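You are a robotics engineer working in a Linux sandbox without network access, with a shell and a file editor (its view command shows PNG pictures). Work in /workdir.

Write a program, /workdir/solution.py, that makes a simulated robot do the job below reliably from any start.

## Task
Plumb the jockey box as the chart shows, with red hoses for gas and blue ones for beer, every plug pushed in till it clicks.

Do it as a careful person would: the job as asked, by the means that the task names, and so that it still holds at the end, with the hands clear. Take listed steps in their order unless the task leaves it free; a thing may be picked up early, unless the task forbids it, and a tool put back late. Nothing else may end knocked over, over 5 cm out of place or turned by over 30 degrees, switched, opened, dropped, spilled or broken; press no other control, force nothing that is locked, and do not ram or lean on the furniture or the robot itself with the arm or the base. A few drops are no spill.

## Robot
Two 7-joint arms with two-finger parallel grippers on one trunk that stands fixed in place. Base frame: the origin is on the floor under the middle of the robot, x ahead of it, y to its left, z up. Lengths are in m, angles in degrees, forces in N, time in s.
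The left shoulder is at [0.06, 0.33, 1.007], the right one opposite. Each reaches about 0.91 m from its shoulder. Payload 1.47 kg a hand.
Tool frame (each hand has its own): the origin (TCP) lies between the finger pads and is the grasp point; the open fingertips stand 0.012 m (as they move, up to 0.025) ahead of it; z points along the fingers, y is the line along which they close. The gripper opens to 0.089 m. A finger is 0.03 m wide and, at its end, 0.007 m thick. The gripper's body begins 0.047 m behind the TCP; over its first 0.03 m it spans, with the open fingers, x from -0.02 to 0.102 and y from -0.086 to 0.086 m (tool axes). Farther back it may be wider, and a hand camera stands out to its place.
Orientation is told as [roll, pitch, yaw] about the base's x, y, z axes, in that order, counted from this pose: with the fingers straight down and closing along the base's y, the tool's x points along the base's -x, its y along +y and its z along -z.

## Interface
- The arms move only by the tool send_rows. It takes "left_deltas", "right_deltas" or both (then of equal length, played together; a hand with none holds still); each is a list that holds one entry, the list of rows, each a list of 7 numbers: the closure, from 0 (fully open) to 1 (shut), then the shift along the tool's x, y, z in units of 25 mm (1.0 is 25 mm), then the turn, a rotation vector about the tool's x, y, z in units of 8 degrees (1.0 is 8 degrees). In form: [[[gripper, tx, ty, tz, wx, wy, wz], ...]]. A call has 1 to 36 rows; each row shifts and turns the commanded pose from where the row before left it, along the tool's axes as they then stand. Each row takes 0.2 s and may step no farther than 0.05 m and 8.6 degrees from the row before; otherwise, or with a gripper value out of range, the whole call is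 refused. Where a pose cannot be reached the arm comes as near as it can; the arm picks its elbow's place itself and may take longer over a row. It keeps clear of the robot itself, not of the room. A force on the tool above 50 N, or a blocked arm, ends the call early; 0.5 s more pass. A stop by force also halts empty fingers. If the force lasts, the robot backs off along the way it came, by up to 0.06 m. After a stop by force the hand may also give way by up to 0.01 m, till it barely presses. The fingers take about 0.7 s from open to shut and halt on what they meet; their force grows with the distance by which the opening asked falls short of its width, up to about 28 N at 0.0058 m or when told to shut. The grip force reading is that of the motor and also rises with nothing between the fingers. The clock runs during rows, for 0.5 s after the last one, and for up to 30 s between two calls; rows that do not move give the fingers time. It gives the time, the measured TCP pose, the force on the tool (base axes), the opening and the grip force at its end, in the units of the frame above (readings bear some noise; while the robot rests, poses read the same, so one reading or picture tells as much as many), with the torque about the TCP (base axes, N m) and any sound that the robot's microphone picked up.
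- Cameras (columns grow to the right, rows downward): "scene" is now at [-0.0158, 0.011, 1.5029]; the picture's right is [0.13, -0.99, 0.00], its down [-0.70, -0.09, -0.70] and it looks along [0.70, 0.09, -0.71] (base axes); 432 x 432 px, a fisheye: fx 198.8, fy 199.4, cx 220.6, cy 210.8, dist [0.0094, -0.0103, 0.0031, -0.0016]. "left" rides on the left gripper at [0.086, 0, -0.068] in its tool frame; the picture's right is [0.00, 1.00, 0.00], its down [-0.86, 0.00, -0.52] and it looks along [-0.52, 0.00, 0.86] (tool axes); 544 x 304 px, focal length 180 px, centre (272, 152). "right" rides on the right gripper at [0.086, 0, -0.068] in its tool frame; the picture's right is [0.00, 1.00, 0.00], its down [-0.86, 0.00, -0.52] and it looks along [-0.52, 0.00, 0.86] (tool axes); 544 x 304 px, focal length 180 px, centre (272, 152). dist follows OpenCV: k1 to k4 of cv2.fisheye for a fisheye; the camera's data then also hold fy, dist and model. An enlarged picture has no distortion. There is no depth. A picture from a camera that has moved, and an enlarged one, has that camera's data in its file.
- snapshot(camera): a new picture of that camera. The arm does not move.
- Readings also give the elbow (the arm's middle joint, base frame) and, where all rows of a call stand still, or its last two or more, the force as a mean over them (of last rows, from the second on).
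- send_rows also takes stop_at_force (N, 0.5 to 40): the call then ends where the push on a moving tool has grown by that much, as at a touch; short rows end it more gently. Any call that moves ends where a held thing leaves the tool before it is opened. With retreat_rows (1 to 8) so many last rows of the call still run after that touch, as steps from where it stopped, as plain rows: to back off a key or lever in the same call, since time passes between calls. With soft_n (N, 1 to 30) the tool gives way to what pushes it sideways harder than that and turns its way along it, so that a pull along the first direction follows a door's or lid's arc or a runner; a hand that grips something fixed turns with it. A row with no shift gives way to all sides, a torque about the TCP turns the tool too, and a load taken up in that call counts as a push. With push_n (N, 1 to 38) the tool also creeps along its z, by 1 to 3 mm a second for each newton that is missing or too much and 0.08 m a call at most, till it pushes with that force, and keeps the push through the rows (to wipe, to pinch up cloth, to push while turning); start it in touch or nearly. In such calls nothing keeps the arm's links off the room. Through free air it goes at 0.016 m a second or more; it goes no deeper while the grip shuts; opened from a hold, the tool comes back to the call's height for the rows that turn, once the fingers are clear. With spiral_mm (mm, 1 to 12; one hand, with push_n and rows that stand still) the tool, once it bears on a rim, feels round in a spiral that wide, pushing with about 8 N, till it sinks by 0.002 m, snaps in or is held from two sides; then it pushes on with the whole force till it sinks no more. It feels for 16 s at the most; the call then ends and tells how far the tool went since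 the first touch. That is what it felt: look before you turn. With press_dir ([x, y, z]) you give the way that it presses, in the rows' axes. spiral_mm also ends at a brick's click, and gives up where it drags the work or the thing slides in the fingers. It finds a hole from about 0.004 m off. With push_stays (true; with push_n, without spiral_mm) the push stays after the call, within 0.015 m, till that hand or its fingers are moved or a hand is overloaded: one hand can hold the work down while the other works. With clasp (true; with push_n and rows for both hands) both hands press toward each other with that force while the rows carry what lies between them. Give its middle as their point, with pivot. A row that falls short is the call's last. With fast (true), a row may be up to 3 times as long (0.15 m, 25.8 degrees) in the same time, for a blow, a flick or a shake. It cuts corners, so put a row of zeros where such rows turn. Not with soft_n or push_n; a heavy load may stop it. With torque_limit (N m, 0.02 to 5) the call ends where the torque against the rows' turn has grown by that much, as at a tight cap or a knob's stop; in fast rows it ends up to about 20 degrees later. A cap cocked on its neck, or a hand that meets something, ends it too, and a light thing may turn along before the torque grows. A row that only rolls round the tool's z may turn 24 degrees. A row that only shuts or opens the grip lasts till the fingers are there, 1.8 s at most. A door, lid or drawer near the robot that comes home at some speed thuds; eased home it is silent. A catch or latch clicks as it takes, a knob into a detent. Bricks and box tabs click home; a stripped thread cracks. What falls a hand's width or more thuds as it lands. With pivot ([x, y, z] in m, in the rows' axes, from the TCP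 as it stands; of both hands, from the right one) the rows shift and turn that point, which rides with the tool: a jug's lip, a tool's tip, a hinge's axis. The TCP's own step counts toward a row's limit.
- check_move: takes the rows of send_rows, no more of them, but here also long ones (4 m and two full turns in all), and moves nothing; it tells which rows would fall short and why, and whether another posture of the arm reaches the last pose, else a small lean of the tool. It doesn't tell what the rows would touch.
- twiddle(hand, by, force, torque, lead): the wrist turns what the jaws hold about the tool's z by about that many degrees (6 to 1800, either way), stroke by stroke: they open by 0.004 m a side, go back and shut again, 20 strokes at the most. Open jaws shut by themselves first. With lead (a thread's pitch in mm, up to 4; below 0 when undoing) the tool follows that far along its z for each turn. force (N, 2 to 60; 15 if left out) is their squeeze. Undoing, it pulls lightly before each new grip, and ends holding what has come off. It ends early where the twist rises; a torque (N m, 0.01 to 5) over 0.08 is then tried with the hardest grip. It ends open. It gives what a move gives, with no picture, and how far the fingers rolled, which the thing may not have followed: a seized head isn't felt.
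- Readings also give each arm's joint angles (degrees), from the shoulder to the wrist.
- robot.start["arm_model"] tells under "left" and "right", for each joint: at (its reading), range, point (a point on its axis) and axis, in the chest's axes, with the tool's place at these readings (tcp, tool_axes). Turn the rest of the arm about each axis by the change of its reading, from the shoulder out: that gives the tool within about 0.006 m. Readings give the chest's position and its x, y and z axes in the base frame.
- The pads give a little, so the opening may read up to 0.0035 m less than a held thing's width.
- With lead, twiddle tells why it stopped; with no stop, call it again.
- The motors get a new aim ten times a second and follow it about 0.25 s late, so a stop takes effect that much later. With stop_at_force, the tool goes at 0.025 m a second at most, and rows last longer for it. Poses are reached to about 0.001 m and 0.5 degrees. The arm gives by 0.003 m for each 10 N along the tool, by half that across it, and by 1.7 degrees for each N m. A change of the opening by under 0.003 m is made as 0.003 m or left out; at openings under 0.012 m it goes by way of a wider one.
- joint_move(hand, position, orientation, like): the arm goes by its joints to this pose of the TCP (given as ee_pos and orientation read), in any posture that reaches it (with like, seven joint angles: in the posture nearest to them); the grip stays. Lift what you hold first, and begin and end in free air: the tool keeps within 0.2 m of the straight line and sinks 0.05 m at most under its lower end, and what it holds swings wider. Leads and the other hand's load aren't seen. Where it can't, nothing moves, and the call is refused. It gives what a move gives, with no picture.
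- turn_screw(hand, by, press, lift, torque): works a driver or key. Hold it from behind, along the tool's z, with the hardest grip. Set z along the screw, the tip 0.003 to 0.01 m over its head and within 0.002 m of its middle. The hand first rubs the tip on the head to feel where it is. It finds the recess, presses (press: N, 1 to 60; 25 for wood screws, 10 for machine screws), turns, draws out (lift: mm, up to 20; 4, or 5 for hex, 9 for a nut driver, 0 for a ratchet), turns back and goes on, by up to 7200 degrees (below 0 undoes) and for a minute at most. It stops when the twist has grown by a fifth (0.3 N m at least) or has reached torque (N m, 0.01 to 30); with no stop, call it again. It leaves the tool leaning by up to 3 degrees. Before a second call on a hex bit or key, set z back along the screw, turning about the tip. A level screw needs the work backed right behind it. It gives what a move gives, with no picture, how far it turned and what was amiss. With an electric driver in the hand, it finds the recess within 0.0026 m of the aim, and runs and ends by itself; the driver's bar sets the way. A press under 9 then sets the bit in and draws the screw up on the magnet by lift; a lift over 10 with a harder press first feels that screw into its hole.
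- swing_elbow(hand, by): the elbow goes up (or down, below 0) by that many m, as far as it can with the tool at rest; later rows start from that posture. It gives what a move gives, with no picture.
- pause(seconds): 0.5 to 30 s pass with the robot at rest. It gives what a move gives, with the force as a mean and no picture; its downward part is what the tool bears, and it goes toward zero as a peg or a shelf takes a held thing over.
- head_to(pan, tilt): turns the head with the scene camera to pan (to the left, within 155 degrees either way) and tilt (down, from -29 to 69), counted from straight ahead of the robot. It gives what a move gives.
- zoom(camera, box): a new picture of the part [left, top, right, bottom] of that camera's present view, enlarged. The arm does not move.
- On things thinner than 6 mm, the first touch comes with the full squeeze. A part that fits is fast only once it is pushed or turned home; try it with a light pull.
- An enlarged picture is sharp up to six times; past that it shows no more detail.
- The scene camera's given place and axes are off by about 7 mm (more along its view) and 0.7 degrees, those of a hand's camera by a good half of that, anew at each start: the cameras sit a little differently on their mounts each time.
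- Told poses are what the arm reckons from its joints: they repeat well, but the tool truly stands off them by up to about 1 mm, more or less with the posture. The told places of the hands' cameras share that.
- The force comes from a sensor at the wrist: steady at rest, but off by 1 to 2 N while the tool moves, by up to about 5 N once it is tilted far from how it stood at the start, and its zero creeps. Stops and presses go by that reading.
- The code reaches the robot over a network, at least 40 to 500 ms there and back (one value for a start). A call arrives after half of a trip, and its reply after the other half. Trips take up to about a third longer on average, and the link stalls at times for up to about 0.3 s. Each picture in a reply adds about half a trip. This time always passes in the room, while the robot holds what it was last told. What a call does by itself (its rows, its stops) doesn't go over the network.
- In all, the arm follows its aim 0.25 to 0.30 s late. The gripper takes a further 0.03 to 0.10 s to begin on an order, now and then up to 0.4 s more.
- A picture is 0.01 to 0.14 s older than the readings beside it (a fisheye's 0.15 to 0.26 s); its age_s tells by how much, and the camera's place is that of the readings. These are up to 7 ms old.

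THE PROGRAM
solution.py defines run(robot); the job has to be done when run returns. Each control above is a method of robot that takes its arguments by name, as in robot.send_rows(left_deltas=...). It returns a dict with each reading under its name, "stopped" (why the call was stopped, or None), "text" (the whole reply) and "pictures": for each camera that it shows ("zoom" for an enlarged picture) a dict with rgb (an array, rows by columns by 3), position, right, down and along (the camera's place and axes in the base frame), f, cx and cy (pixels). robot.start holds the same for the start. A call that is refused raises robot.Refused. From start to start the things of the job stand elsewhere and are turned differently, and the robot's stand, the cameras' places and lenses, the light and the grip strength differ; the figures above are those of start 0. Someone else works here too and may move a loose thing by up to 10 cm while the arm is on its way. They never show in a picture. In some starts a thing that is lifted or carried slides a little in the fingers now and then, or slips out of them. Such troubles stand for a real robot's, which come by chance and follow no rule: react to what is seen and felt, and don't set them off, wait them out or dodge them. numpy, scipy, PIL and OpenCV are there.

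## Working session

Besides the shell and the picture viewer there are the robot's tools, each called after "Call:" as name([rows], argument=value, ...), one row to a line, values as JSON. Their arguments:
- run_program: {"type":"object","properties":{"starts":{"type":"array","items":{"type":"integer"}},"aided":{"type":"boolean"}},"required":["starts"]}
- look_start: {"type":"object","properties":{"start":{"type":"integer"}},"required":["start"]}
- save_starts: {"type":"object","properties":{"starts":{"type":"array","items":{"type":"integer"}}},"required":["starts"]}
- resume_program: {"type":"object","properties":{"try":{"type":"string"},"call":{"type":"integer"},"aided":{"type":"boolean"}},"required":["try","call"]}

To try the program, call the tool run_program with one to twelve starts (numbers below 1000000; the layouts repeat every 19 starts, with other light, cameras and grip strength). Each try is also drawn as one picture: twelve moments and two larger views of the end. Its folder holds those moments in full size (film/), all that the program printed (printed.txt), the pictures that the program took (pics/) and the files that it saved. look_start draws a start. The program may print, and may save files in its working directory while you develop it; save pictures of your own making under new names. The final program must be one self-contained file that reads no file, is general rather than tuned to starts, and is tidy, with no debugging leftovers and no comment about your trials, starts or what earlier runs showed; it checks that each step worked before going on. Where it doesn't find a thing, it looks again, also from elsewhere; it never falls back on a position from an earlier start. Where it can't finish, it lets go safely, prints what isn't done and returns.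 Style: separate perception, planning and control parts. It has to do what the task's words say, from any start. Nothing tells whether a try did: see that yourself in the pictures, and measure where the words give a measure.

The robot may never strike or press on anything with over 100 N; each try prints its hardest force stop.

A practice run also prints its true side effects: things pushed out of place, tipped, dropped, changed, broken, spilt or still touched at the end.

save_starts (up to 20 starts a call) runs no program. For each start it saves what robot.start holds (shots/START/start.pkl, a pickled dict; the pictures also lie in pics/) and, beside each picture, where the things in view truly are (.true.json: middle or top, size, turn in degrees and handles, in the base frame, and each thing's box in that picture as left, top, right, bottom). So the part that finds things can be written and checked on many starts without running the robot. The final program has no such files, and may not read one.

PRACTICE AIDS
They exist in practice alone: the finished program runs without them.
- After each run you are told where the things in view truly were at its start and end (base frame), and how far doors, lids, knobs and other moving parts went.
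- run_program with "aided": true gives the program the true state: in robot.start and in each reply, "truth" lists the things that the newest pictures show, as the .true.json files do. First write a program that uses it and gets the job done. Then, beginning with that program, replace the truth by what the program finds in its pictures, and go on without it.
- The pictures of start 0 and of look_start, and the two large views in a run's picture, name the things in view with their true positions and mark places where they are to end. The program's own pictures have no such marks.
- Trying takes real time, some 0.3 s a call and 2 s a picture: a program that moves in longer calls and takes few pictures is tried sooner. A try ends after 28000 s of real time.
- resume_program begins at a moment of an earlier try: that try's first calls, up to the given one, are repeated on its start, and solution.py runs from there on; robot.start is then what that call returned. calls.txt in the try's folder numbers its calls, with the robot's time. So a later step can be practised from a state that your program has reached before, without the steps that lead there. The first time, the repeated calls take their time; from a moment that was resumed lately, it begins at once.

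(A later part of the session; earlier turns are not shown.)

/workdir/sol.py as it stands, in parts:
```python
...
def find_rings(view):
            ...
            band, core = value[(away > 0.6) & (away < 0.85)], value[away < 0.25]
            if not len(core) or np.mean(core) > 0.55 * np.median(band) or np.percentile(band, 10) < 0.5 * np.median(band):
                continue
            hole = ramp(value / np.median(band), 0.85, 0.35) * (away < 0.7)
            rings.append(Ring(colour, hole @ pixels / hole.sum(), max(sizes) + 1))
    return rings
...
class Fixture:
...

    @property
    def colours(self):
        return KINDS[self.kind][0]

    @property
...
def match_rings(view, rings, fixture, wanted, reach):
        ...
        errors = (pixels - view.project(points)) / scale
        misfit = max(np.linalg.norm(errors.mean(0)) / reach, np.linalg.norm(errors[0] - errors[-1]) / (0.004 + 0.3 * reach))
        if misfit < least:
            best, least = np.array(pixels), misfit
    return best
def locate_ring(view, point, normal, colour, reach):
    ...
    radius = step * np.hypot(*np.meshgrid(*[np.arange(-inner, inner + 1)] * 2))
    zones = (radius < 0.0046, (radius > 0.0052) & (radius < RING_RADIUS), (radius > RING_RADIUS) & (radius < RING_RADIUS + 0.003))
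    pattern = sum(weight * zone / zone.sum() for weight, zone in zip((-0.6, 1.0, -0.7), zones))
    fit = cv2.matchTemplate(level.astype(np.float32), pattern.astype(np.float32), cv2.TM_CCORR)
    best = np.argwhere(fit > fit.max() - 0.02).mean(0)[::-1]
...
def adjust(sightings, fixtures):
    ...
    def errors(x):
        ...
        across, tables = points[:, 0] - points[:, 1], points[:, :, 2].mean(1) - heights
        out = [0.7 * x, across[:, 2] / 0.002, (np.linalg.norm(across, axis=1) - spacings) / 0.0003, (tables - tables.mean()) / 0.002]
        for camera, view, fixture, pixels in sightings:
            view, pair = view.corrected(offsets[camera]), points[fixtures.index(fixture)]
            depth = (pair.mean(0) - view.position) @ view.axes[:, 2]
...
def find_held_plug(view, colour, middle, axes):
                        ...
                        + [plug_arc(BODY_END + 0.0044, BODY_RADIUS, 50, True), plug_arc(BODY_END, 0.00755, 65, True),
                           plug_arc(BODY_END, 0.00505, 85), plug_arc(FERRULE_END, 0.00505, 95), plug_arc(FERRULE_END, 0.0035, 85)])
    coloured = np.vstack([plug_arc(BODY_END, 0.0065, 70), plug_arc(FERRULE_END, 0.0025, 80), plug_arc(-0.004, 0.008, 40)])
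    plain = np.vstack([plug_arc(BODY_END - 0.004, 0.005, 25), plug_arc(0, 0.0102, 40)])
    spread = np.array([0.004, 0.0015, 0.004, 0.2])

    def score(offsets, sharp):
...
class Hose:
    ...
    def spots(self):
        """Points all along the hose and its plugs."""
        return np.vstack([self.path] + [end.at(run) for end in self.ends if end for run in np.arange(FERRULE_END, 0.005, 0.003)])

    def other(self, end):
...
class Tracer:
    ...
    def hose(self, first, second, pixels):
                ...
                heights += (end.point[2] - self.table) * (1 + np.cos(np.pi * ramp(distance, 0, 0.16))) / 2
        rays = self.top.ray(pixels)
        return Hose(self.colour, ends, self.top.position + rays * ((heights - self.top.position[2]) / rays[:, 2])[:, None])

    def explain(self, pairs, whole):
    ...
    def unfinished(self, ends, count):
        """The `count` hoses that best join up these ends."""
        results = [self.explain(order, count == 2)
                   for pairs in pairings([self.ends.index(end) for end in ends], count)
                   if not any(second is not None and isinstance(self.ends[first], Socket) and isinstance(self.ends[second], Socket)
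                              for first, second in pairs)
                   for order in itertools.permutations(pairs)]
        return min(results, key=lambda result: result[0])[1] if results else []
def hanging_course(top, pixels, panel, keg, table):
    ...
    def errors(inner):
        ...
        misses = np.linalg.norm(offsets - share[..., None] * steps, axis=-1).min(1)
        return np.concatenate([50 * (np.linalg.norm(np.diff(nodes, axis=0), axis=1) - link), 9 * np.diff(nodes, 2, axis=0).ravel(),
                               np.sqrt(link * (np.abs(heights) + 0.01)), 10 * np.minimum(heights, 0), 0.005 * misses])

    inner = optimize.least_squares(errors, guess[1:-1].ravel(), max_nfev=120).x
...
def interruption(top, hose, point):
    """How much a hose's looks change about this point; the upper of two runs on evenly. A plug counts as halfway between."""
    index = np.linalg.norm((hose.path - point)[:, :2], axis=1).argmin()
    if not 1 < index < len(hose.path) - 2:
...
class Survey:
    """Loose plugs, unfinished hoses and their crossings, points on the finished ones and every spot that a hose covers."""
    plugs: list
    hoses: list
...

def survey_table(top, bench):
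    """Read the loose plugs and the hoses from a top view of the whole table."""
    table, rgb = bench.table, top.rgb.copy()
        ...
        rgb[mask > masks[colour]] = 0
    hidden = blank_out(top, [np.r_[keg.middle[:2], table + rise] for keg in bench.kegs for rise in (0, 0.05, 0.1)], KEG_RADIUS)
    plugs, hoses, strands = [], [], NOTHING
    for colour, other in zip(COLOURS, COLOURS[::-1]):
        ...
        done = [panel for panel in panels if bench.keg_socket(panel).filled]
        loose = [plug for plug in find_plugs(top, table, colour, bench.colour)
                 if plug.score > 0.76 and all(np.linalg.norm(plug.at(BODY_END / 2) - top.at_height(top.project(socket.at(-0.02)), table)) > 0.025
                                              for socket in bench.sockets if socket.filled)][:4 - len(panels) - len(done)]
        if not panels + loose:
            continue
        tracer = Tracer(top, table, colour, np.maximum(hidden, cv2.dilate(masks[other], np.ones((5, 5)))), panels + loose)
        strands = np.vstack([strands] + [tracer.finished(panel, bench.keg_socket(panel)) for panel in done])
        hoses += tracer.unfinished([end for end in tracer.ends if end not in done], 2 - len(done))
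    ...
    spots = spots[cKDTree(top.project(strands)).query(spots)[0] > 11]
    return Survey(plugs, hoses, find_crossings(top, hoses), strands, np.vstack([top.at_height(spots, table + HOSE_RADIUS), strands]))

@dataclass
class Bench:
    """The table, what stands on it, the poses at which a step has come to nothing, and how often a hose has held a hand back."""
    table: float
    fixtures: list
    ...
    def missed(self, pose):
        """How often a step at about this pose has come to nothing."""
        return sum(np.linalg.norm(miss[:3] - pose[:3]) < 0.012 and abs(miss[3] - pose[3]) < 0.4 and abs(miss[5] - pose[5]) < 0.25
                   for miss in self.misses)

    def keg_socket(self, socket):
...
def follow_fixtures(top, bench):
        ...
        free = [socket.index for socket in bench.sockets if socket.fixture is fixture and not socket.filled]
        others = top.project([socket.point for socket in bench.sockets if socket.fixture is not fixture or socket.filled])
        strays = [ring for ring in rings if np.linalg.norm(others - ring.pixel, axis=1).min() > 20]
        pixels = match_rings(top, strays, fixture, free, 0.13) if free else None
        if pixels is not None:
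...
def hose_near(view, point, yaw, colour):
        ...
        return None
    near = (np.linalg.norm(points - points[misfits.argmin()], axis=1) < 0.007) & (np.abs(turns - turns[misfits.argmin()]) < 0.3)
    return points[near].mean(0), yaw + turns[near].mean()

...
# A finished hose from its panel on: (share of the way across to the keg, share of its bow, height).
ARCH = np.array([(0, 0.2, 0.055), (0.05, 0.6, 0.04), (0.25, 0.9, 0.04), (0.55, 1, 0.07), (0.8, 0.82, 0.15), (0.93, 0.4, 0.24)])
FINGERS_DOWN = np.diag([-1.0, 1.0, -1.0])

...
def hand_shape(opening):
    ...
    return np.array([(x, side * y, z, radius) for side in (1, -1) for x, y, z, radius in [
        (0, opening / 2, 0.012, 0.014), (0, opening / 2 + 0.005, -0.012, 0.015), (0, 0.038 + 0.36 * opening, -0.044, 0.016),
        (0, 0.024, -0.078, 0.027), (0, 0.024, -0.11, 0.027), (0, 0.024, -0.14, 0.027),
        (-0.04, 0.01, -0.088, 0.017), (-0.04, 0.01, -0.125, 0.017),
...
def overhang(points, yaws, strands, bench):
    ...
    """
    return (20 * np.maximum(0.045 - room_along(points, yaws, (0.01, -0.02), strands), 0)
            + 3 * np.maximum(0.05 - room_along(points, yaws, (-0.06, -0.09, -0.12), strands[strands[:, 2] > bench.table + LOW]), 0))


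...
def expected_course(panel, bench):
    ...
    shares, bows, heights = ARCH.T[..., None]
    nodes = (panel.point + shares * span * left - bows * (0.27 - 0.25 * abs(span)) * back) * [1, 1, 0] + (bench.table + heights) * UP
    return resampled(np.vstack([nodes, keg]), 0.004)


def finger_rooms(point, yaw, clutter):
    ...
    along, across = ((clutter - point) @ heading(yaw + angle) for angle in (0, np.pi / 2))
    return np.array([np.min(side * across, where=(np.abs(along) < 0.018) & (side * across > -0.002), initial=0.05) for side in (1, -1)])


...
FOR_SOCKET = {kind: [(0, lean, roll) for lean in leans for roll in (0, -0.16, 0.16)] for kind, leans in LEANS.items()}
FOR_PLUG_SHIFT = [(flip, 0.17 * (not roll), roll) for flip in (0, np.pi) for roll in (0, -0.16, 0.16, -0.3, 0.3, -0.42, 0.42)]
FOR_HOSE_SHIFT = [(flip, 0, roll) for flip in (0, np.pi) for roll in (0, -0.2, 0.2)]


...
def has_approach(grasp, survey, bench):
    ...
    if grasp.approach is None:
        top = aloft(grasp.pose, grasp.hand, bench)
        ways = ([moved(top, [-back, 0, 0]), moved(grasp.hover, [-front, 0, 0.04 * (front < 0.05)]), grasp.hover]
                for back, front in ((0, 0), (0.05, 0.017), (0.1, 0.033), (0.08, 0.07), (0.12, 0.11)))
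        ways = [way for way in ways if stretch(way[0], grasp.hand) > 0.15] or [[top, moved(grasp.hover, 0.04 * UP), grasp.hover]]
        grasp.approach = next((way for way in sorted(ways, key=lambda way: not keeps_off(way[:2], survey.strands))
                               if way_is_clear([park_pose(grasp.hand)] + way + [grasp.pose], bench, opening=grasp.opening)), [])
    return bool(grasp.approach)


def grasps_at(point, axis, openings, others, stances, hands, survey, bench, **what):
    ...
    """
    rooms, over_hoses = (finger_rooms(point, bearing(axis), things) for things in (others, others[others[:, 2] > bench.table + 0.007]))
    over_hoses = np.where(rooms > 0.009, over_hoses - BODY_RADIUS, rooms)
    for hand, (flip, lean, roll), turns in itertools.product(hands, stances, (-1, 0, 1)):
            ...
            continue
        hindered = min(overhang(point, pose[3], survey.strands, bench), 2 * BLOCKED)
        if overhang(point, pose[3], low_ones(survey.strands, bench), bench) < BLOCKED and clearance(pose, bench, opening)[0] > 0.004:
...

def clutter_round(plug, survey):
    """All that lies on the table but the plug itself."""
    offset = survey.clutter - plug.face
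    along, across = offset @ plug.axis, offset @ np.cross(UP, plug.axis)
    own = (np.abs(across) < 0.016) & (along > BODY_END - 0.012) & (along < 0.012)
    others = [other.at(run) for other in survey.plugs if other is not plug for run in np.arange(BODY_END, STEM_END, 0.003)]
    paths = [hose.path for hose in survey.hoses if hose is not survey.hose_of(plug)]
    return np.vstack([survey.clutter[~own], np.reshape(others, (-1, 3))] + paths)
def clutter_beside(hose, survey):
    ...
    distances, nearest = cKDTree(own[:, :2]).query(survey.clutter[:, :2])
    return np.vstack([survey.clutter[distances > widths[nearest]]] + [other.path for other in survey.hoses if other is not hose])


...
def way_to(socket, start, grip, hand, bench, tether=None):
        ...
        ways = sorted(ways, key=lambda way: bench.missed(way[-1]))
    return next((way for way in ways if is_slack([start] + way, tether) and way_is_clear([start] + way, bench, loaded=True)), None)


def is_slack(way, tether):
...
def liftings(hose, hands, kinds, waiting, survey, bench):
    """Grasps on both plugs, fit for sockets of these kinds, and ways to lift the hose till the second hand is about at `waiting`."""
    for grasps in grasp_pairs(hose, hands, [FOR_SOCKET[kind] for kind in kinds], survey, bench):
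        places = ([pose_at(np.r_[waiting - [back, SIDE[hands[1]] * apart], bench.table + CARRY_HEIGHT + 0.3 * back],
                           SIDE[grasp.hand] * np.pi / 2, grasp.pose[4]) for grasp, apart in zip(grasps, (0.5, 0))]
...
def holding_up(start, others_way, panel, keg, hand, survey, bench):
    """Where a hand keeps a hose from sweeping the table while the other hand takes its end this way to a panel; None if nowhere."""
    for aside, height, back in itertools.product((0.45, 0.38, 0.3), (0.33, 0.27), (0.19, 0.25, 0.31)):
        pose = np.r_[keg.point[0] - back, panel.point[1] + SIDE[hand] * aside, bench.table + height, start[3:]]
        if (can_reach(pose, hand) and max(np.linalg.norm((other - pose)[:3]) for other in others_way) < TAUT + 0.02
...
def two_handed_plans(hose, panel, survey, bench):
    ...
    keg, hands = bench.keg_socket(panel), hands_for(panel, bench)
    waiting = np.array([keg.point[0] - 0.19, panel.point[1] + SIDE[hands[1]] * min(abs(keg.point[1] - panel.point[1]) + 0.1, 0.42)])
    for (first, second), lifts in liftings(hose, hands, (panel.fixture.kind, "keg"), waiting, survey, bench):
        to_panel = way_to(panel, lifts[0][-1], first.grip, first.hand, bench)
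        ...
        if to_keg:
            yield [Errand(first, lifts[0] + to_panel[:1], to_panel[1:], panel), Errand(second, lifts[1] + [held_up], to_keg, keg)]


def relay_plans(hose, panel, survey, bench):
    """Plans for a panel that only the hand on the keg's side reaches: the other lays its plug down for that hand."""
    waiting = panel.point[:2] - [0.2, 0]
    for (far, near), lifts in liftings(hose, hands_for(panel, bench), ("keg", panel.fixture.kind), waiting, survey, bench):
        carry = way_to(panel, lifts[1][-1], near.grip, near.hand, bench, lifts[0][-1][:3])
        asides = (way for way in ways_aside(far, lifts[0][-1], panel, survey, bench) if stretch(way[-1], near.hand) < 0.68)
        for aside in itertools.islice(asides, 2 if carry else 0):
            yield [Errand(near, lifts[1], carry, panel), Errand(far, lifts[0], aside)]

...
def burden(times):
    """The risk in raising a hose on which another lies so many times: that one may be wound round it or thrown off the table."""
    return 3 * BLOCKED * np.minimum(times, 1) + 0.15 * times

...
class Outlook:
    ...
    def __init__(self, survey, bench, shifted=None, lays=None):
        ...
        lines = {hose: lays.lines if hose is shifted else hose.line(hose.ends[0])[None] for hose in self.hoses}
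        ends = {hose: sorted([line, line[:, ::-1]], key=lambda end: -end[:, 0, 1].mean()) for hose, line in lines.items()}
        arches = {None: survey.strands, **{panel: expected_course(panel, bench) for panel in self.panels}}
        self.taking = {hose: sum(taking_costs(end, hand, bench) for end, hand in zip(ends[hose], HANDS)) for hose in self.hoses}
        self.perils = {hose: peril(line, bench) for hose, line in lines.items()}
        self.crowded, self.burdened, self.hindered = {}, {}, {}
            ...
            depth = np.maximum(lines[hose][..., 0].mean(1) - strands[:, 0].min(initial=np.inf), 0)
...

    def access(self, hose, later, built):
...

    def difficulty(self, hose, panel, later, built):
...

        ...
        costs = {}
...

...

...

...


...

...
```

```bash
cd /workdir && python mk.py lib && cp sol.py sol_old.py && rm -rf src_v11b && cp -r src src_v11b && cat > e.py <<'EOF'
from ed import *
# ---------- perception
sub(P,'''            if not len(core) or np.mean(core) > 0.55 * np.median(band) or np.percentile(band, 10) < 0.5 * np.median(band):
                continue
            hole = ramp(value / np.median(band), 0.85, 0.35) * (away < 0.7)
''','''            full = np.median(band)
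            if not len(core) or np.mean(core) > 0.55 * full or np.percentile(band, 10) < 0.5 * full:
                continue
            hole = ramp(value / full, 0.85, 0.35) * (away < 0.7)
''')
sub(P,'''        misfit = max(np.linalg.norm(errors.mean(0)) / reach, np.linalg.norm(errors[0] - errors[-1]) / (0.004 + 0.3 * reach))
''','''        misfit = max(np.linalg.norm(errors.mean(0)) / reach,
                     np.linalg.norm(errors[0] - errors[-1]) / (0.004 + 0.3 * reach))
''')
sub(P,'''    zones = (radius < 0.0046, (radius > 0.0052) & (radius < RING_RADIUS), (radius > RING_RADIUS) & (radius < RING_RADIUS + 0.003))
    pattern = sum(weight * zone / zone.sum() for weight, zone in zip((-0.6, 1.0, -0.7), zones))
''','''    hole, ring = radius < 0.0046, (radius > 0.0052) & (radius < RING_RADIUS)
    around = (radius > RING_RADIUS) & (radius < RING_RADIUS + 0.003)
    pattern = sum(weight * zone / zone.sum() for weight, zone in ((-0.6, hole), (1.0, ring), (-0.7, around)))
''')
sub(P,'''        out = [0.7 * x, across[:, 2] / 0.002, (np.linalg.norm(across, axis=1) - spacings) / 0.0003, (tables - tables.mean()) / 0.002]
''','''        out = [0.7 * x, across[:, 2] / 0.002, (np.linalg.norm(across, axis=1) - spacings) / 0.0003,
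               (tables - tables.mean()) / 0.002]
''')
sub(P,'''                           plug_arc(BODY_END, 0.00505, 85), plug_arc(FERRULE_END, 0.00505, 95), plug_arc(FERRULE_END, 0.0035, 85)])
    coloured = np.vstack([plug_arc(BODY_END, 0.0065, 70), plug_arc(FERRULE_END, 0.0025, 80), plug_arc(-0.004, 0.008, 40)])
''','''                           plug_arc(BODY_END, 0.00505, 85), plug_arc(FERRULE_END, 0.00505, 95),
                           plug_arc(FERRULE_END, 0.0035, 85)])
    coloured = np.vstack([plug_arc(BODY_END, 0.0065, 70), plug_arc(FERRULE_END, 0.0025, 80),
                          plug_arc(-0.004, 0.008, 40)])
''')
# ---------- hoses
sub(O,'''        return np.vstack([self.path] + [end.at(run) for end in self.ends if end for run in np.arange(FERRULE_END, 0.005, 0.003)])
''','''        runs = np.arange(FERRULE_END, 0.005, 0.003)
        return np.vstack([self.path] + [end.at(run) for end in self.ends if end for run in runs])
''')
sub(O,'''        rays = self.top.ray(pixels)
        return Hose(self.colour, ends, self.top.position + rays * ((heights - self.top.position[2]) / rays[:, 2])[:, None])
''','''        eye, rays = self.top.position, self.top.ray(pixels)
        return Hose(self.colour, ends, eye + rays * ((heights - eye[2]) / rays[:, 2])[:, None])
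''')
sub(O,'''        results = [self.explain(order, count == 2)
                   for pairs in pairings([self.ends.index(end) for end in ends], count)
                   if not any(second is not None and isinstance(self.ends[first], Socket) and isinstance(self.ends[second], Socket)
                              for first, second in pairs)
''','''        sockets = {index for index, end in enumerate(self.ends) if isinstance(end, Socket)}
        results = [self.explain(order, count == 2)
                   for pairs in pairings([self.ends.index(end) for end in ends], count)
                   if not any(sockets.issuperset(pair) for pair in pairs)
''')
sub(O,'''        return np.concatenate([50 * (np.linalg.norm(np.diff(nodes, axis=0), axis=1) - link), 9 * np.diff(nodes, 2, axis=0).ravel(),
                               np.sqrt(link * (np.abs(heights) + 0.01)), 10 * np.minimum(heights, 0), 0.005 * misses])
''','''        strains, bends = np.linalg.norm(np.diff(nodes, axis=0), axis=1) - link, np.diff(nodes, 2, axis=0).ravel()
        weights = np.sqrt(link * (np.abs(heights) + 0.01))
        return np.concatenate([50 * strains, 9 * bends, weights, 10 * np.minimum(heights, 0), 0.005 * misses])
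''')
sub(O,'''    """How much a hose's looks change about this point; the upper of two runs on evenly. A plug counts as halfway between."""
''','''    """How much a hose's looks change about this point: the upper of two runs on evenly, a plug is in between."""
''')
sub(O,'''    """Loose plugs, unfinished hoses and their crossings, points on the finished ones and every spot that a hose covers."""
''','''    """What lies on the table. `hoses` are the unfinished ones, `strands` are points on the finished ones, and
    `clutter` holds every spot that a hose or plug covers."""
''')
sub(O,'''def survey_table(top, bench):
''','''def loose_plugs(top, colour, bench):
    """The plugs of one colour that show clearly and are in no socket."""
    filled = [socket for socket in bench.sockets if socket.filled]
    shadows = [top.at_height(top.project(socket.at(-0.02)), bench.table) for socket in filled]
    plugs = [plug for plug in find_plugs(top, bench.table, colour, bench.colour)
             if plug.score > 0.76 and all(np.linalg.norm(plug.at(BODY_END / 2) - spot) > 0.025 for spot in shadows)]
    return plugs[:4 - sum(socket.colour == colour for socket in filled)]


def survey_table(top, bench):
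''')
sub(O,'''    hidden = blank_out(top, [np.r_[keg.middle[:2], table + rise] for keg in bench.kegs for rise in (0, 0.05, 0.1)], KEG_RADIUS)
''','''    keg_axes = [np.r_[keg.middle[:2], table + rise] for keg in bench.kegs for rise in (0, 0.05, 0.1)]
    hidden = blank_out(top, keg_axes, KEG_RADIUS)
''')
cut(O,'''        loose = [plug for plug in find_plugs(top, table''','''        if not panels + loose''','''        loose = loose_plugs(top, colour, bench)
''')
sub(O,'''        tracer = Tracer(top, table, colour, np.maximum(hidden, cv2.dilate(masks[other], np.ones((5, 5)))), panels + loose)
''','''        covered = np.maximum(hidden, cv2.dilate(masks[other], np.ones((5, 5))))
        tracer = Tracer(top, table, colour, covered, panels + loose)
''')
sub(O,'''    return Survey(plugs, hoses, find_crossings(top, hoses), strands, np.vstack([top.at_height(spots, table + HOSE_RADIUS), strands]))
''','''    clutter = np.vstack([top.at_height(spots, table + HOSE_RADIUS), strands])
    return Survey(plugs, hoses, find_crossings(top, hoses), strands, clutter)
''')
# ---------- bench
sub(B,'''    """The table, what stands on it, the poses at which a step has come to nothing, and how often a hose has held a hand back."""
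''','''    """The table and what stands on it. `misses` are the poses at which a step has come to nothing, and `snags`
    counts how often a hose has held a hand back."""
''')
sub(B,'''        return sum(np.linalg.norm(miss[:3] - pose[:3]) < 0.012 and abs(miss[3] - pose[3]) < 0.4 and abs(miss[5] - pose[5]) < 0.25
                   for miss in self.misses)
''','''        offsets = (miss - pose for miss in self.misses)
        return sum(np.linalg.norm(off[:3]) < 0.012 and abs(off[3]) < 0.4 and abs(off[5]) < 0.25 for off in offsets)
''')
sub(B,'''        others = top.project([socket.point for socket in bench.sockets if socket.fixture is not fixture or socket.filled])
        strays = [ring for ring in rings if np.linalg.norm(others - ring.pixel, axis=1).min() > 20]
''','''        others = [socket.point for socket in bench.sockets if socket.fixture is not fixture or socket.filled]
        strays = [ring for ring in rings if np.linalg.norm(top.project(others) - ring.pixel, axis=1).min() > 20]
''')
sub(B,'''    near = (np.linalg.norm(points - points[misfits.argmin()], axis=1) < 0.007) & (np.abs(turns - turns[misfits.argmin()]) < 0.3)
''','''    best = misfits.argmin()
    near = (np.linalg.norm(points - points[best], axis=1) < 0.007) & (np.abs(turns - turns[best]) < 0.3)
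''')
# ---------- model
sub(M,'''(0.55, 1, 0.07), (0.8, 0.82, 0.15), (0.93, 0.4, 0.24)])''','''(0.55, 1, 0.07),
                 (0.8, 0.82, 0.15), (0.93, 0.4, 0.24)])''')
sub(M,'''(0, opening / 2 + 0.005, -0.012, 0.015), (0, 0.038 + 0.36 * opening, -0.044, 0.016),''','''(0, opening / 2 + 0.005, -0.012, 0.015),
        (0, 0.038 + 0.36 * opening, -0.044, 0.016),''')
sub(M,'''    return (20 * np.maximum(0.045 - room_along(points, yaws, (0.01, -0.02), strands), 0)
            + 3 * np.maximum(0.05 - room_along(points, yaws, (-0.06, -0.09, -0.12), strands[strands[:, 2] > bench.table + LOW]), 0))
''','''    high_ones = strands[strands[:, 2] > bench.table + LOW]
    return (20 * np.maximum(0.045 - room_along(points, yaws, (0.01, -0.02), strands), 0)
            + 3 * np.maximum(0.05 - room_along(points, yaws, (-0.06, -0.09, -0.12), high_ones), 0))
''')
sub(M,'''    nodes = (panel.point + shares * span * left - bows * (0.27 - 0.25 * abs(span)) * back) * [1, 1, 0] + (bench.table + heights) * UP
    return resampled(np.vstack([nodes, keg]), 0.004)
''','''    spots = (panel.point + shares * span * left - bows * (0.27 - 0.25 * abs(span)) * back) * [1, 1, 0]
    return resampled(np.vstack([spots + (bench.table + heights) * UP, keg]), 0.004)
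''')
sub(M,'''    return np.array([np.min(side * across, where=(np.abs(along) < 0.018) & (side * across > -0.002), initial=0.05) for side in (1, -1)])
''','''    beside = across[np.abs(along) < 0.018]
    return np.array([np.min(side * beside, where=side * beside > -0.002, initial=0.05) for side in (1, -1)])
''')
# ---------- plans
sub(L,'''FOR_PLUG_SHIFT = [(flip, 0.17 * (not roll), roll) for flip in (0, np.pi) for roll in (0, -0.16, 0.16, -0.3, 0.3, -0.42, 0.42)]
''','''FOR_PLUG_SHIFT = [(flip, 0.17 * (not roll), roll) for flip in (0, np.pi)
                  for roll in (0, -0.16, 0.16, -0.3, 0.3, -0.42, 0.42)]
''')
cut(L,'''        ways = [way for way in ways if stretch(way[0], grasp.hand) > 0.15]''','''    return bool(grasp.approach)''','''        ways = [way for way in ways if stretch(way[0], grasp.hand) > 0.15]
        ways.sort(key=lambda way: not keeps_off(way[:2], survey.strands))
        grasp.approach = next((way for way in ways or [[top, moved(grasp.hover, 0.04 * UP), grasp.hover]]
                               if way_is_clear([park_pose(grasp.hand), *way, grasp.pose], bench,
                                               opening=grasp.opening)), [])
''')
sub(L,'''    rooms, over_hoses = (finger_rooms(point, bearing(axis), things) for things in (others, others[others[:, 2] > bench.table + 0.007]))
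''','''    rooms = finger_rooms(point, bearing(axis), others)
    over_hoses = finger_rooms(point, bearing(axis), others[others[:, 2] > bench.table + 0.007])
''')
cut(L,'''        hindered = min(overhang(point, pose[3], survey.strands''','''

def clutter_round''','''        if (overhang(point, pose[3], low_ones(survey.strands, bench), bench) < BLOCKED
                and clearance(pose, bench, opening)[0] > 0.004):
            cost = (8 * (openings[0] - opening) + 0.6 * abs(roll) + 0.5 * abs(lean - stances[0][1]) * (not roll)
                    + min(overhang(point, pose[3], survey.strands, bench), 2 * BLOCKED) + 0.1 * misses
                    + max(stretch(point, hand) - 0.5, 0) + 0.03 * abs(SIDE[hand] * pose[3] - np.pi / 2))
            yield Grasp(hand, pose=pose, flip=flip, opening=opening, cost=cost, **what)
''')
sub(L,'''    others = [other.at(run) for other in survey.plugs if other is not plug for run in np.arange(BODY_END, STEM_END, 0.003)]
''','''    runs = np.arange(BODY_END, STEM_END, 0.003)
    others = [other.at(run) for other in survey.plugs if other is not plug for run in runs]
''')
sub(L,'''    return np.vstack([survey.clutter[distances > widths[nearest]]] + [other.path for other in survey.hoses if other is not hose])
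''','''    paths = [other.path for other in survey.hoses if other is not hose]
    return np.vstack([survey.clutter[distances > widths[nearest]]] + paths)
''')
sub(L,'''    return next((way for way in ways if is_slack([start] + way, tether) and way_is_clear([start] + way, bench, loaded=True)), None)
''','''    return next((way for way in ways
                 if is_slack([start] + way, tether) and way_is_clear([start] + way, bench, loaded=True)), None)
''')
sub(L,'''    """Grasps on both plugs, fit for sockets of these kinds, and ways to lift the hose till the second hand is about at `waiting`."""
''','''    """Grasps on both plugs, fit for sockets of these kinds, and ways to lift the hose till the second hand is
    about at `waiting`."""
''')
sub(L,'''    """Where a hand keeps a hose from sweeping the table while the other hand takes its end this way to a panel; None if nowhere."""
''','''    """Where a hand keeps a hose from sweeping the table while the other hand takes its end this way to a panel;
    None if there is no such place."""
''')
sub(L,'''    waiting = np.array([keg.point[0] - 0.19, panel.point[1] + SIDE[hands[1]] * min(abs(keg.point[1] - panel.point[1]) + 0.1, 0.42)])
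''','''    aside = min(abs(keg.point[1] - panel.point[1]) + 0.1, 0.42)
    waiting = np.array([keg.point[0] - 0.19, panel.point[1] + SIDE[hands[1]] * aside])
''')
sub(L,'''to_panel[1:], panel), Errand(second, lifts[1] + [held_up], to_keg, keg)]''','''to_panel[1:], panel),
                   Errand(second, lifts[1] + [held_up], to_keg, keg)]''')
sub(L,'''    waiting = panel.point[:2] - [0.2, 0]
    for (far, near), lifts in liftings(hose, hands_for(panel, bench), ("keg", panel.fixture.kind), waiting, survey, bench):
''','''    hands, waiting = hands_for(panel, bench), panel.point[:2] - [0.2, 0]
    for (far, near), lifts in liftings(hose, hands, ("keg", panel.fixture.kind), waiting, survey, bench):
''')
sub(L,'''        asides = (way for way in ways_aside(far, lifts[0][-1], panel, survey, bench) if stretch(way[-1], near.hand) < 0.68)
''','''        asides = (way for way in ways_aside(far, lifts[0][-1], panel, survey, bench)
                  if stretch(way[-1], near.hand) < 0.68)
''')
sub(L,'''    """The risk in raising a hose on which another lies so many times: that one may be wound round it or thrown off the table."""
''','''    """The risk in raising a hose on which another lies so many times: that one may be wound up or thrown off."""
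''')
sub(L,'''        ends = {hose: sorted([line, line[:, ::-1]], key=lambda end: -end[:, 0, 1].mean()) for hose, line in lines.items()}
''','''        ends = {hose: sorted([line, line[:, ::-1]], key=lambda end: -end[:, 0, 1].mean())
                for hose, line in lines.items()}
''')
sub(L,'''for end, hand in zip(ends[hose], HANDS)) for hose in self.hoses}''','''for end, hand in zip(ends[hose], HANDS))
                       for hose in self.hoses}''')
sub(L,'''            self.hindered[hose, panel] = np.array([hindrance(*plugs_on(end), strands, bench) for end in ends[hose]] + [1.2 * depth])
''','''            at_ends = [hindrance(*plugs_on(end), strands, bench) for end in ends[hose]]
            self.hindered[hose, panel] = np.array(at_ends + [1.2 * depth])
''')
cut(L,'''        return (self.taking[hose] * (1.5 if built else 1)''','''

    def difficulty''','''        crowded = highest(self.crowded[hose, other] for other in later)
        arches = zip((None,) + built, self.ARCH_WEIGHTS)
        hindered = highest(weight * self.hindered[hose, arch] for arch, weight in arches)
        return self.taking[hose] * (1.5 if built else 1) + crowded.sum(0) + hindered.sum(0)''')
cut(L,'''        longer = any(other.colour == panel.colour''','''

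    def beginnings''','''        longer = any(span_of(other, self.bench) > span_of(panel, self.bench)
                     for other in self.panels if other.colour == panel.colour and other not in built)
        return (self.access(hose, later, built) * (1 + 0.5 * self.buried[hose])
                + sum(self.burdened[hose, other] for other in later)
                + 2 * BLOCKED * longer + self.perils[hose] * (1 if built else 0.5))''')
sub(L,'''itertools.product(itertools.permutations(self.hoses), itertools.permutations(self.panels, len(self.hoses))):''','''itertools.product(itertools.permutations(self.hoses),
                                               itertools.permutations(self.panels, len(self.hoses))):''')
sub(L,'''np.arange(-0.68, 0.69, 0.02), [bench.table + BODY_RADIUS])))''','''np.arange(-0.68, 0.69, 0.02),
                                               [bench.table + BODY_RADIUS])))''')
cut(L,'''        fixed = STUB * anchored''','''        good = (travel''','''        fixed, stretches = STUB * anchored, high or anchored
        reaches = np.minimum(0.33 + travel + stretches, length - fixed)
        roots = points_along(line, reaches)
        spans = np.linalg.norm(tips - roots, axis=1)
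        slack = (STRETCHED - fixed - 0.05 * anchored if stretches else np.linalg.norm(line[0] - roots, axis=1)) - spans
        runs = np.linspace(0, STRETCHED if stretches else length, LINE_POINTS)[:, None]
        lines = np.where((runs < spans)[..., None], tips + runs[..., None] * unit(roots - tips),
                         points_along(line, reaches + runs - spans))
''')
sub(L,'''        lines = places[:, None, :3] + STRETCHED * np.linspace(0.5, -0.5, LINE_POINTS)[:, None] * heading(np.pi / 2 + places[:, 3:])
''','''        runs = STRETCHED * np.linspace(0.5, -0.5, LINE_POINTS)[:, None]
        lines = places[:, None, :3] + runs * heading(np.pi / 2 + places[:, 3:])
''')
sub(L,'''        return cls(before, True, lines, lines[:, -1], 0.07 * travel.mean(1) + 0.8 * contact(lines, hose, survey)).only(travel.max(1) > 0.03)
''','''        costs = 0.07 * travel.mean(1) + 0.8 * contact(lines, hose, survey)
        return cls(before, True, lines, lines[:, -1], costs).only(travel.max(1) > 0.03)
''')
cut(L,'''        return (np.column_stack(np.broadcast_arrays(*points.T, start[3] + turns''','''

def swing''','''        efforts = (self.costs + 0.03 * np.abs(turns) + (not self.high) * (0.02 + 0.2 * travel + grasp.behind)
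                   + 2 * np.maximum(stretch(points, grasp.hand) - 0.58, 0)
                   + 8 * np.maximum(0.04 + 0.5 * grasp.behind - room, 0))
        return np.column_stack(np.broadcast_arrays(*points.T, start[3] + turns, grasp.pose[4], 0)), efforts
''')
sub(L,'''    return [raised(lift, np.inf), raised(pose, STRETCHED - STEM_END + HOLD_DISTANCE - grasp.behind), raised(pose, np.inf)]
''','''    taut = STRETCHED - STEM_END + HOLD_DISTANCE - grasp.behind
    return [raised(lift, np.inf), raised(pose, taut), raised(pose, np.inf)]
''')
sub(L,'''    return [moved(pose, grasp.rise * UP + 0.3 * min(grasp.behind, LONG_LEAD) * heading(pose[3] + grasp.flip)), moved(pose, 0.012 * UP)]
''','''    ahead = 0.3 * min(grasp.behind, LONG_LEAD) * heading(pose[3] + grasp.flip)
    return [moved(pose, grasp.rise * UP + ahead), moved(pose, 0.012 * UP)]
''')
sub(L,'''    return itertools.islice((way for way in ways if can_lay(grasp, [start] + way, anchor.at(FERRULE_END), survey.strands, bench)), 10)
''','''    tether = anchor.at(FERRULE_END)
    return itertools.islice((way for way in ways if can_lay(grasp, [start] + way, tether, survey.strands, bench)), 10)
''')
sub(L,'''    """A way to lay a hose down anew with one hand: how hard the job is after it, what it takes, and how far it moves each end."""
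''','''    """A way to lay a hose down anew with one hand: how hard the job is after it, what effort it takes, and how
    far it moves each end."""
''')
cut(L,'''        way = ([] if self.root is None else swing''','''            yield [Errand(grasp, [lift], way)]''','''        way = [] if self.root is None else swing(grasp, lift, self.pose, self.root, bench)
        way += way_down(grasp, self.pose)
        if (grasp.is_free_of(strands, bench) and has_approach(grasp, survey, bench)
                and way_is_clear([grasp.pose, lift], bench) and keeps_off([grasp.pose, lift], strands)
                and can_lay(grasp, [lift] + way, tether_of(self.hose), strands, bench)):
''')
sub(L,'''    """The risk in each metre by which this hose is drawn along: those on it, and more so those wound round it, come along."""
''','''    """The risk in each metre by which this hose is drawn: those on it, and more so those wound round it, come along."""
''')
sub(L,'''                yield Shift(hose, grasp, poses[i], lays.roots[i] if high else None, after[i], 0.1 + efforts[i] + 0.4 * grasp.cost, moves)
''','''                effort = 0.1 + efforts[i] + 0.4 * grasp.cost
                yield Shift(hose, grasp, poses[i], lays.roots[i] if high else None, after[i], effort, moves)
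''')
sub(L,'''        return pose_at(point + height * UP + pull * heading(yaw), grasp.pose[3] + wrap(yaw + grasp.flip - grasp.pose[3]), grasp.pose[4])
''','''        facing = grasp.pose[3] + wrap(yaw + grasp.flip - grasp.pose[3])
        return pose_at(point + height * UP + pull * heading(yaw), facing, grasp.pose[4])
''')
sub(L,'''        downs = [[pose_of(grasp, 0.14, -0.008), pose_of(grasp, 0.06, -0.001), pose_of(grasp, 0.012, 0.001)] for grasp in grasps]
''','''        downs = [[pose_of(grasp, 0.14, -0.008), pose_of(grasp, 0.06, -0.001), pose_of(grasp, 0.012, 0.001)]
                 for grasp in grasps]
''')
sub(L,'''    def pose_of(grasp, height, pull=0.0):''','''    def pose_of(grasp, height, pull):''')
sub(L,'''        return pose_at(pivot + turn(angle * hinge) @ grip, bearing(keg.back) + SIDE[hand] * np.pi / 2, 0.6, SIDE[hand] * angle)
''','''        yaw = bearing(keg.back) + SIDE[hand] * np.pi / 2
        return pose_at(pivot + turn(angle * hinge) @ grip, yaw, 0.6, SIDE[hand] * angle)
''')
sub(L,'''    over = moved(holding(lean), 0.06 * UP)
''','''    over, upright = moved(holding(lean), 0.06 * UP), pivot + (keg.points - pivot) @ turn(lean * hinge)
''')
sub(L,'''if angle > lean], pivot + (keg.points - pivot) @ turn(lean * hinge))''','''if angle > lean], upright)''')
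cut(L,'''    unclear = [hose.path_from(end)[0] for end in hose.ends if end is None''','''                 if any(np.linalg.norm((point - keg.middle)''','''    unclear = [hose.path_from(end)[0] for end in hose.free_ends if end is None or end.score < 0.85]
    suspects = ((hose.path, 0.003 + 0.002 * min(bench.snags, 2)), (unclear, 0.025))
    return next((keg for keg in bench.kegs for points, room in suspects
''')
sub(L,'''    shifts = shifts_by(hose, hose.other(stuck), survey, bench, set(HANDS) - {tipping.hand}, arc_lengths(line)[away < max(KEG_RADIUS, away.min()) + 0.02][-1])
''','''    covered = arc_lengths(line)[away < max(KEG_RADIUS, away.min()) + 0.02][-1]
    shifts = shifts_by(hose, hose.other(stuck), survey, bench, set(HANDS) - {tipping.hand}, covered)
''')
sub(L,'''    """The shifts of a hose; one that hangs over the table's edge is taken by that end or, failing that, drawn away from that edge."""
''','''    """The shifts of a hose; one that hangs over the table's edge is taken by that end or else drawn away from there."""
''')
sub(L,'''    """Costs, hands and plans of the shifts that make the job easier than it is `now`, or at least move a plug that cannot be taken.
''','''    """Costs, hands and plans of the shifts that make the job easier than it is `now`, or at least move a plug
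    that cannot be taken.
''')
sub(L,'''            cost = shift.after + shift.effort + (gain * (doubt + shift.grasp.behind) if gain > 0.06 else 0.5 if stuck else 1.2)
''','''            surcharge = gain * (doubt + shift.grasp.behind) if gain > 0.06 else 0.5 if stuck else 1.2
            cost = shift.after + shift.effort + surcharge
''')
sub(L,'''self.flops.count((hose.colour, hand)), plans) for cost, hand, plans in options]''','''self.flops.count((hose.colour, hand)), plans)
                for cost, hand, plans in options]''')
sub(L,'''                yield from itertools.islice(best_first(self.warily(hose, shifting_options(hose, now, survey, bench))), 20)
''','''                options = shifting_options(hose, now, survey, bench)
                yield from itertools.islice(best_first(self.warily(hose, options)), 20)
''')
sub(L,'''        """The plans for these hoses that leave the easiest job first; one for which a plan exists is easier to get at than it looks."""
''','''        """The plans for these hoses, those first that leave the easiest job.

        A hose for which a plan exists is easier to get at than it looks.
        """
''')
sub(L,'''two_handed_plans(hose, panel, survey, bench)), (cost + 0.2, relay_plans(hose, panel, survey, bench))]''','''two_handed_plans(hose, panel, survey, bench)),
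                            (cost + 0.2, relay_plans(hose, panel, survey, bench))]''')
sub(L,'''        """Every plan worth trying, the best first; the last ones chance pushing a finished hose aside or a pull against a keg."""
''','''        """Every plan worth trying, the best first; the last ones may push a finished hose aside or tug at a keg."""
''')
# ---------- control
sub(C,'''        return self.read("ee_pos"), Rotation.from_euler("xyz", self.read("orientation"), degrees=True).as_matrix() @ FINGERS_DOWN
''','''        turned = Rotation.from_euler("xyz", self.read("orientation"), degrees=True).as_matrix()
        return self.read("ee_pos"), turned @ FINGERS_DOWN
''')
sub(C,'''orientation=angles.tolist(), like=list(PARK_POSTURE))''','''orientation=angles.tolist(),
                        like=list(PARK_POSTURE))''')
# ---------- job
sub(J,'''match_rings(tile, rings, fixture, [0, 1], 0.012)) for fixture in fixtures]''','''match_rings(tile, rings, fixture, [0, 1], 0.012))
                          for fixture in fixtures]''')
sub(J,'''            way = next((way for way in ways if way_is_clear([hand.pose] + way, self.bench, 0.04) and hand.reaches(way)), None)
''','''            way = hand.first_in_reach(way for way in ways if way_is_clear([hand.pose] + way, self.bench, 0.04))
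''')
sub(J,'''        yaw = min((bearing(-pull) + 2 * np.pi * turns for turns in (-1, 0, 1)), key=lambda yaw: abs(yaw - pose[3]) + 9 * (not can_face(yaw, hand.name)))
''','''        yaw = min((bearing(-pull) + 2 * np.pi * turns for turns in (-1, 0, 1)),
                  key=lambda yaw: (not can_face(yaw, hand.name), abs(yaw - pose[3])))
''')
sub(J,'''            if hand.move(*next((way for way in ways if hand.reaches(way)), ways[-1]), stop_at_force=8) or not self.link.touched:
''','''            if hand.move(*(hand.first_in_reach(ways) or ways[-1]), stop_at_force=8) or not self.link.touched:
''')
sub(J,'''        if plug_fit < 0.12 or not way_is_clear([start, moved(start, (START_GAP + STEM_END) * inward)], self.bench, -0.002):
''','''        home = moved(start, (START_GAP + STEM_END) * inward)
        if plug_fit < 0.12 or not way_is_clear([start, home], self.bench, -0.002):
''')
sub(J,'''        """Feel for the hole round the place where it was seen and press the plug in; unless it clicks, draw it out again."""
''','''        """Feel for the hole round where it was seen and press the plug in; unless it clicks, draw it out again."""
''')
sub(J,'''            self.go_back(hands, [[moved(errand.grasp.pose, 0.015 * rising(errand.grasp.pose))] + errand.lift for errand in errands])
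''','''            self.go_back(hands, [[errand.grasp.above(0.015)] + errand.lift for errand in errands])
''')
sub(L,'''    @property
    def hover(self):
        return moved(self.pose, HOVER_HEIGHT * rising(self.pose))
''','''    def above(self, height):
        return moved(self.pose, height * rising(self.pose))
''')
sub(L,'''        top = aloft(grasp.pose, grasp.hand, bench)
        ways = ([moved(top, [-back, 0, 0]), moved(grasp.hover, [-front, 0, 0.04 * (front < 0.05)]), grasp.hover]''','''        top, hover = aloft(grasp.pose, grasp.hand, bench), grasp.above(HOVER_HEIGHT)
        ways = ([moved(top, [-back, 0, 0]), moved(hover, [-front, 0, 0.04 * (front < 0.05)]), hover]''')
sub(L,'''[[top, moved(grasp.hover, 0.04 * UP), grasp.hover]]''','''[[top, moved(hover, 0.04 * UP), hover]]''')
sub(J,'''        way = next((way for way in ways_aside(errand.grasp, hand.pose, anchor, survey, self.bench) if hand.reaches(way)), None)
''','''        way = hand.first_in_reach(ways_aside(errand.grasp, hand.pose, anchor, survey, self.bench))
''')
sub(C,'''    def distances(self, poses):''','''    def first_in_reach(self, ways):
        return next((way for way in ways if self.reaches(way)), None)

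    def distances(self, poses):''')
EOF
python e.py && python mk.py lib && grep -n "hover" src/*.py devtail.py; for f in src/*.py; do awk -v f=$f 'length($0)>120 && !/#DEV/{print substr(f,5,1)":"NR": "$0}' $f; done
cat > unused.py <<'EOF'
import ast,re,collections,glob
src=''.join(l for f in sorted(glob.glob('src/*.py')) for l in open(f) if '#DEV' not in l)
t=ast.parse(src); names=collections.Counter()
for n in ast.walk(t):
    if isinstance(n,ast.Name) and isinstance(n.ctx,ast.Load): names[n.id]+=1
    if isinstance(n,ast.Attribute) and isinstance(n.ctx,ast.Load): names[n.attr]+=1
for n in ast.walk(t):
    if isinstance(n,(ast.FunctionDef,ast.ClassDef)) and not names[n.name] and not n.name.startswith('__'): print('unused def',n.name)
    if isinstance(n,ast.alias) and not names[n.asname or n.name]: print('unused import',n.name)
    if isinstance(n,ast.Attribute) and isinstance(n.ctx,ast.Store) and not names[n.attr]: print('unused attr',n.attr)
    if isinstance(n,ast.FunctionDef):
        loads={m.id for m in ast.walk(n) if isinstance(m,ast.Name) and isinstance(m.ctx,ast.Load)}
        for m in ast.walk(n):
            if isinstance(m,ast.Name) and isinstance(m.ctx,ast.Store) and m.id not in loads and m.id!='_': print('unused local',n.name,m.id)
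            if isinstance(m,ast.arg) and m.arg not in loads and m.arg not in('self','cls'): print('unused arg',n.name,m.arg)
for n in t.body:
    if isinstance(n,ast.Assign):
        for m in ast.walk(n.targets[0]):
            if isinstance(m,ast.Name) and not names[m.id]: print('unused const',m.id)
for n in ast.walk(t):
    if isinstance(n,ast.ClassDef):
        for m in n.body:
            if isinstance(m,ast.AnnAssign) and not names[m.target.id]: print('unused field',n.name,m.target.id)
import builtins
defs={n.name for n in ast.walk(t) if isinstance(n,(ast.FunctionDef,ast.ClassDef))}|{n.id for n in ast.walk(t) if isinstance(n,ast.Name) and isinstance(n.ctx,ast.Store)}|{n.arg for n in ast.walk(t) if isinstance(n,ast.arg)}|{n.asname or n.name for n in ast.walk(t) if isinstance(n,ast.alias)}|{n.name for n in ast.walk(t) if isinstance(n,ast.ExceptHandler)}|set(dir(builtins))
print('undefined',{n.id for n in ast.walk(t) if isinstance(n,ast.Name)}-defs)
EOF
python unused.py
```

```text
src/5_plans.py:76:        top, hover = aloft(grasp.pose, grasp.hand, bench), grasp.above(HOVER_HEIGHT)
src/5_plans.py:77:        ways = ([moved(top, [-back, 0, 0]), moved(hover, [-front, 0, 0.04 * (front < 0.05)]), hover]
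src/5_plans.py:81:        grasp.approach = next((way for way in ways or [[top, moved(hover, 0.04 * UP), hover]]
unused arg ways_to_keg start
undefined set()
```

```bash
cd /workdir && sed -i "s/__name__!='sol'/not __name__.startswith('sol_') and __name__!='sol'/" sol_old.py && grep -n "_LOG=open" sol_old.py && cat > t41.py <<'EOF'
import os; os.environ['OMP_NUM_THREADS']=os.environ['OPENBLAS_NUM_THREADS']='1'
import sol,sol_old,glob,multiprocessing as mp,cv2,numpy as np,itertools,traceback,time,sys
cv2.setNumThreads(1)
def res(m,f):
    b,s=m.load_bench(f); t=s['top']; top=m.View(cv2.imread(f.replace('state','top').replace('.pkl','.png'))[:,:,::-1].copy(),t['position'],t['axes'],t['f'],t['centre'])
    sv=m.survey_table(top,b)
    ps=list(itertools.islice(m.Planner(b).plans(sv),3))
    return [np.round(np.array(e.waypoints),6).tolist() for p in ps for e in p]
def one(f):
    try: return f,res(sol,f)==res(sol_old,f)
    except Exception: return f,traceback.format_exc()
fs=sorted(glob.glob('runs/040_*/state*.pkl'))[::2]
with mp.Pool(2) as p: R=p.map(one,fs,1)
print(len(R),[r for r in R if r[1] is not True])
EOF
time python t41.py
```

```text
2529:_LOG=open('log.txt','w') if not __name__.startswith('sol_') and __name__!='sol' else None
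62 []
real	3m45.937s
user	7m14.719s
sys	0m10.817s
```

```bash
cd /workdir && python mk.py dev && rm -rf src_v12 && cp -r src src_v12 && cp sol.py sol_fz.py && sed -i "s/__name__!='sol'/not __name__.startswith('sol_')/" sol_fz.py && cat > t42.py <<'EOF'
import os; os.environ['OMP_NUM_THREADS']=os.environ['OPENBLAS_NUM_THREADS']='1'
import sol_fz as m,glob,cv2,numpy as np,itertools,traceback,time,sys,warnings
cv2.setNumThreads(1)
fs=sorted(glob.glob('runs/0[23]*/state*.pkl')); rng=np.random.default_rng(1); rng.shuffle(fs)
for n,f in enumerate(fs):
    try:
        b,s=m.load_bench(f); t=s['top']; a=cv2.imread(f.replace('state','top').replace('.pkl','.png'))[:,:,::-1].copy()
    except Exception: continue
    r=np.random.default_rng(n); mode=n%4
    for _ in range([0,2,6,14][mode]):
        x,y=r.integers(200,1500),r.integers(300,800); w,h=r.integers(20,200,2); a[y-h//2:y+h//2,x-w//2:x+w//2]=b.colour
    top=m.View(a,t['position'],t['axes'],t['f'],t['centre']); t0=time.time()
    try:
        m.check_sockets(top,b); m.follow_fixtures(top,b); sv=m.survey_table(top,b)
        ps=list(itertools.islice(m.Planner(b).plans(sv),2)); [e.waypoints for p in ps for e in p]
        print(n,f,mode,len(sv.hoses),len(ps),round(time.time()-t0,1),flush=True)
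    except Exception: print('EXC',n,f,mode,traceback.format_exc(),flush=True)
EOF
nohup nice -n 19 python t42.py > fuzz.txt 2>&1 &
echo started
```

```text
started
```

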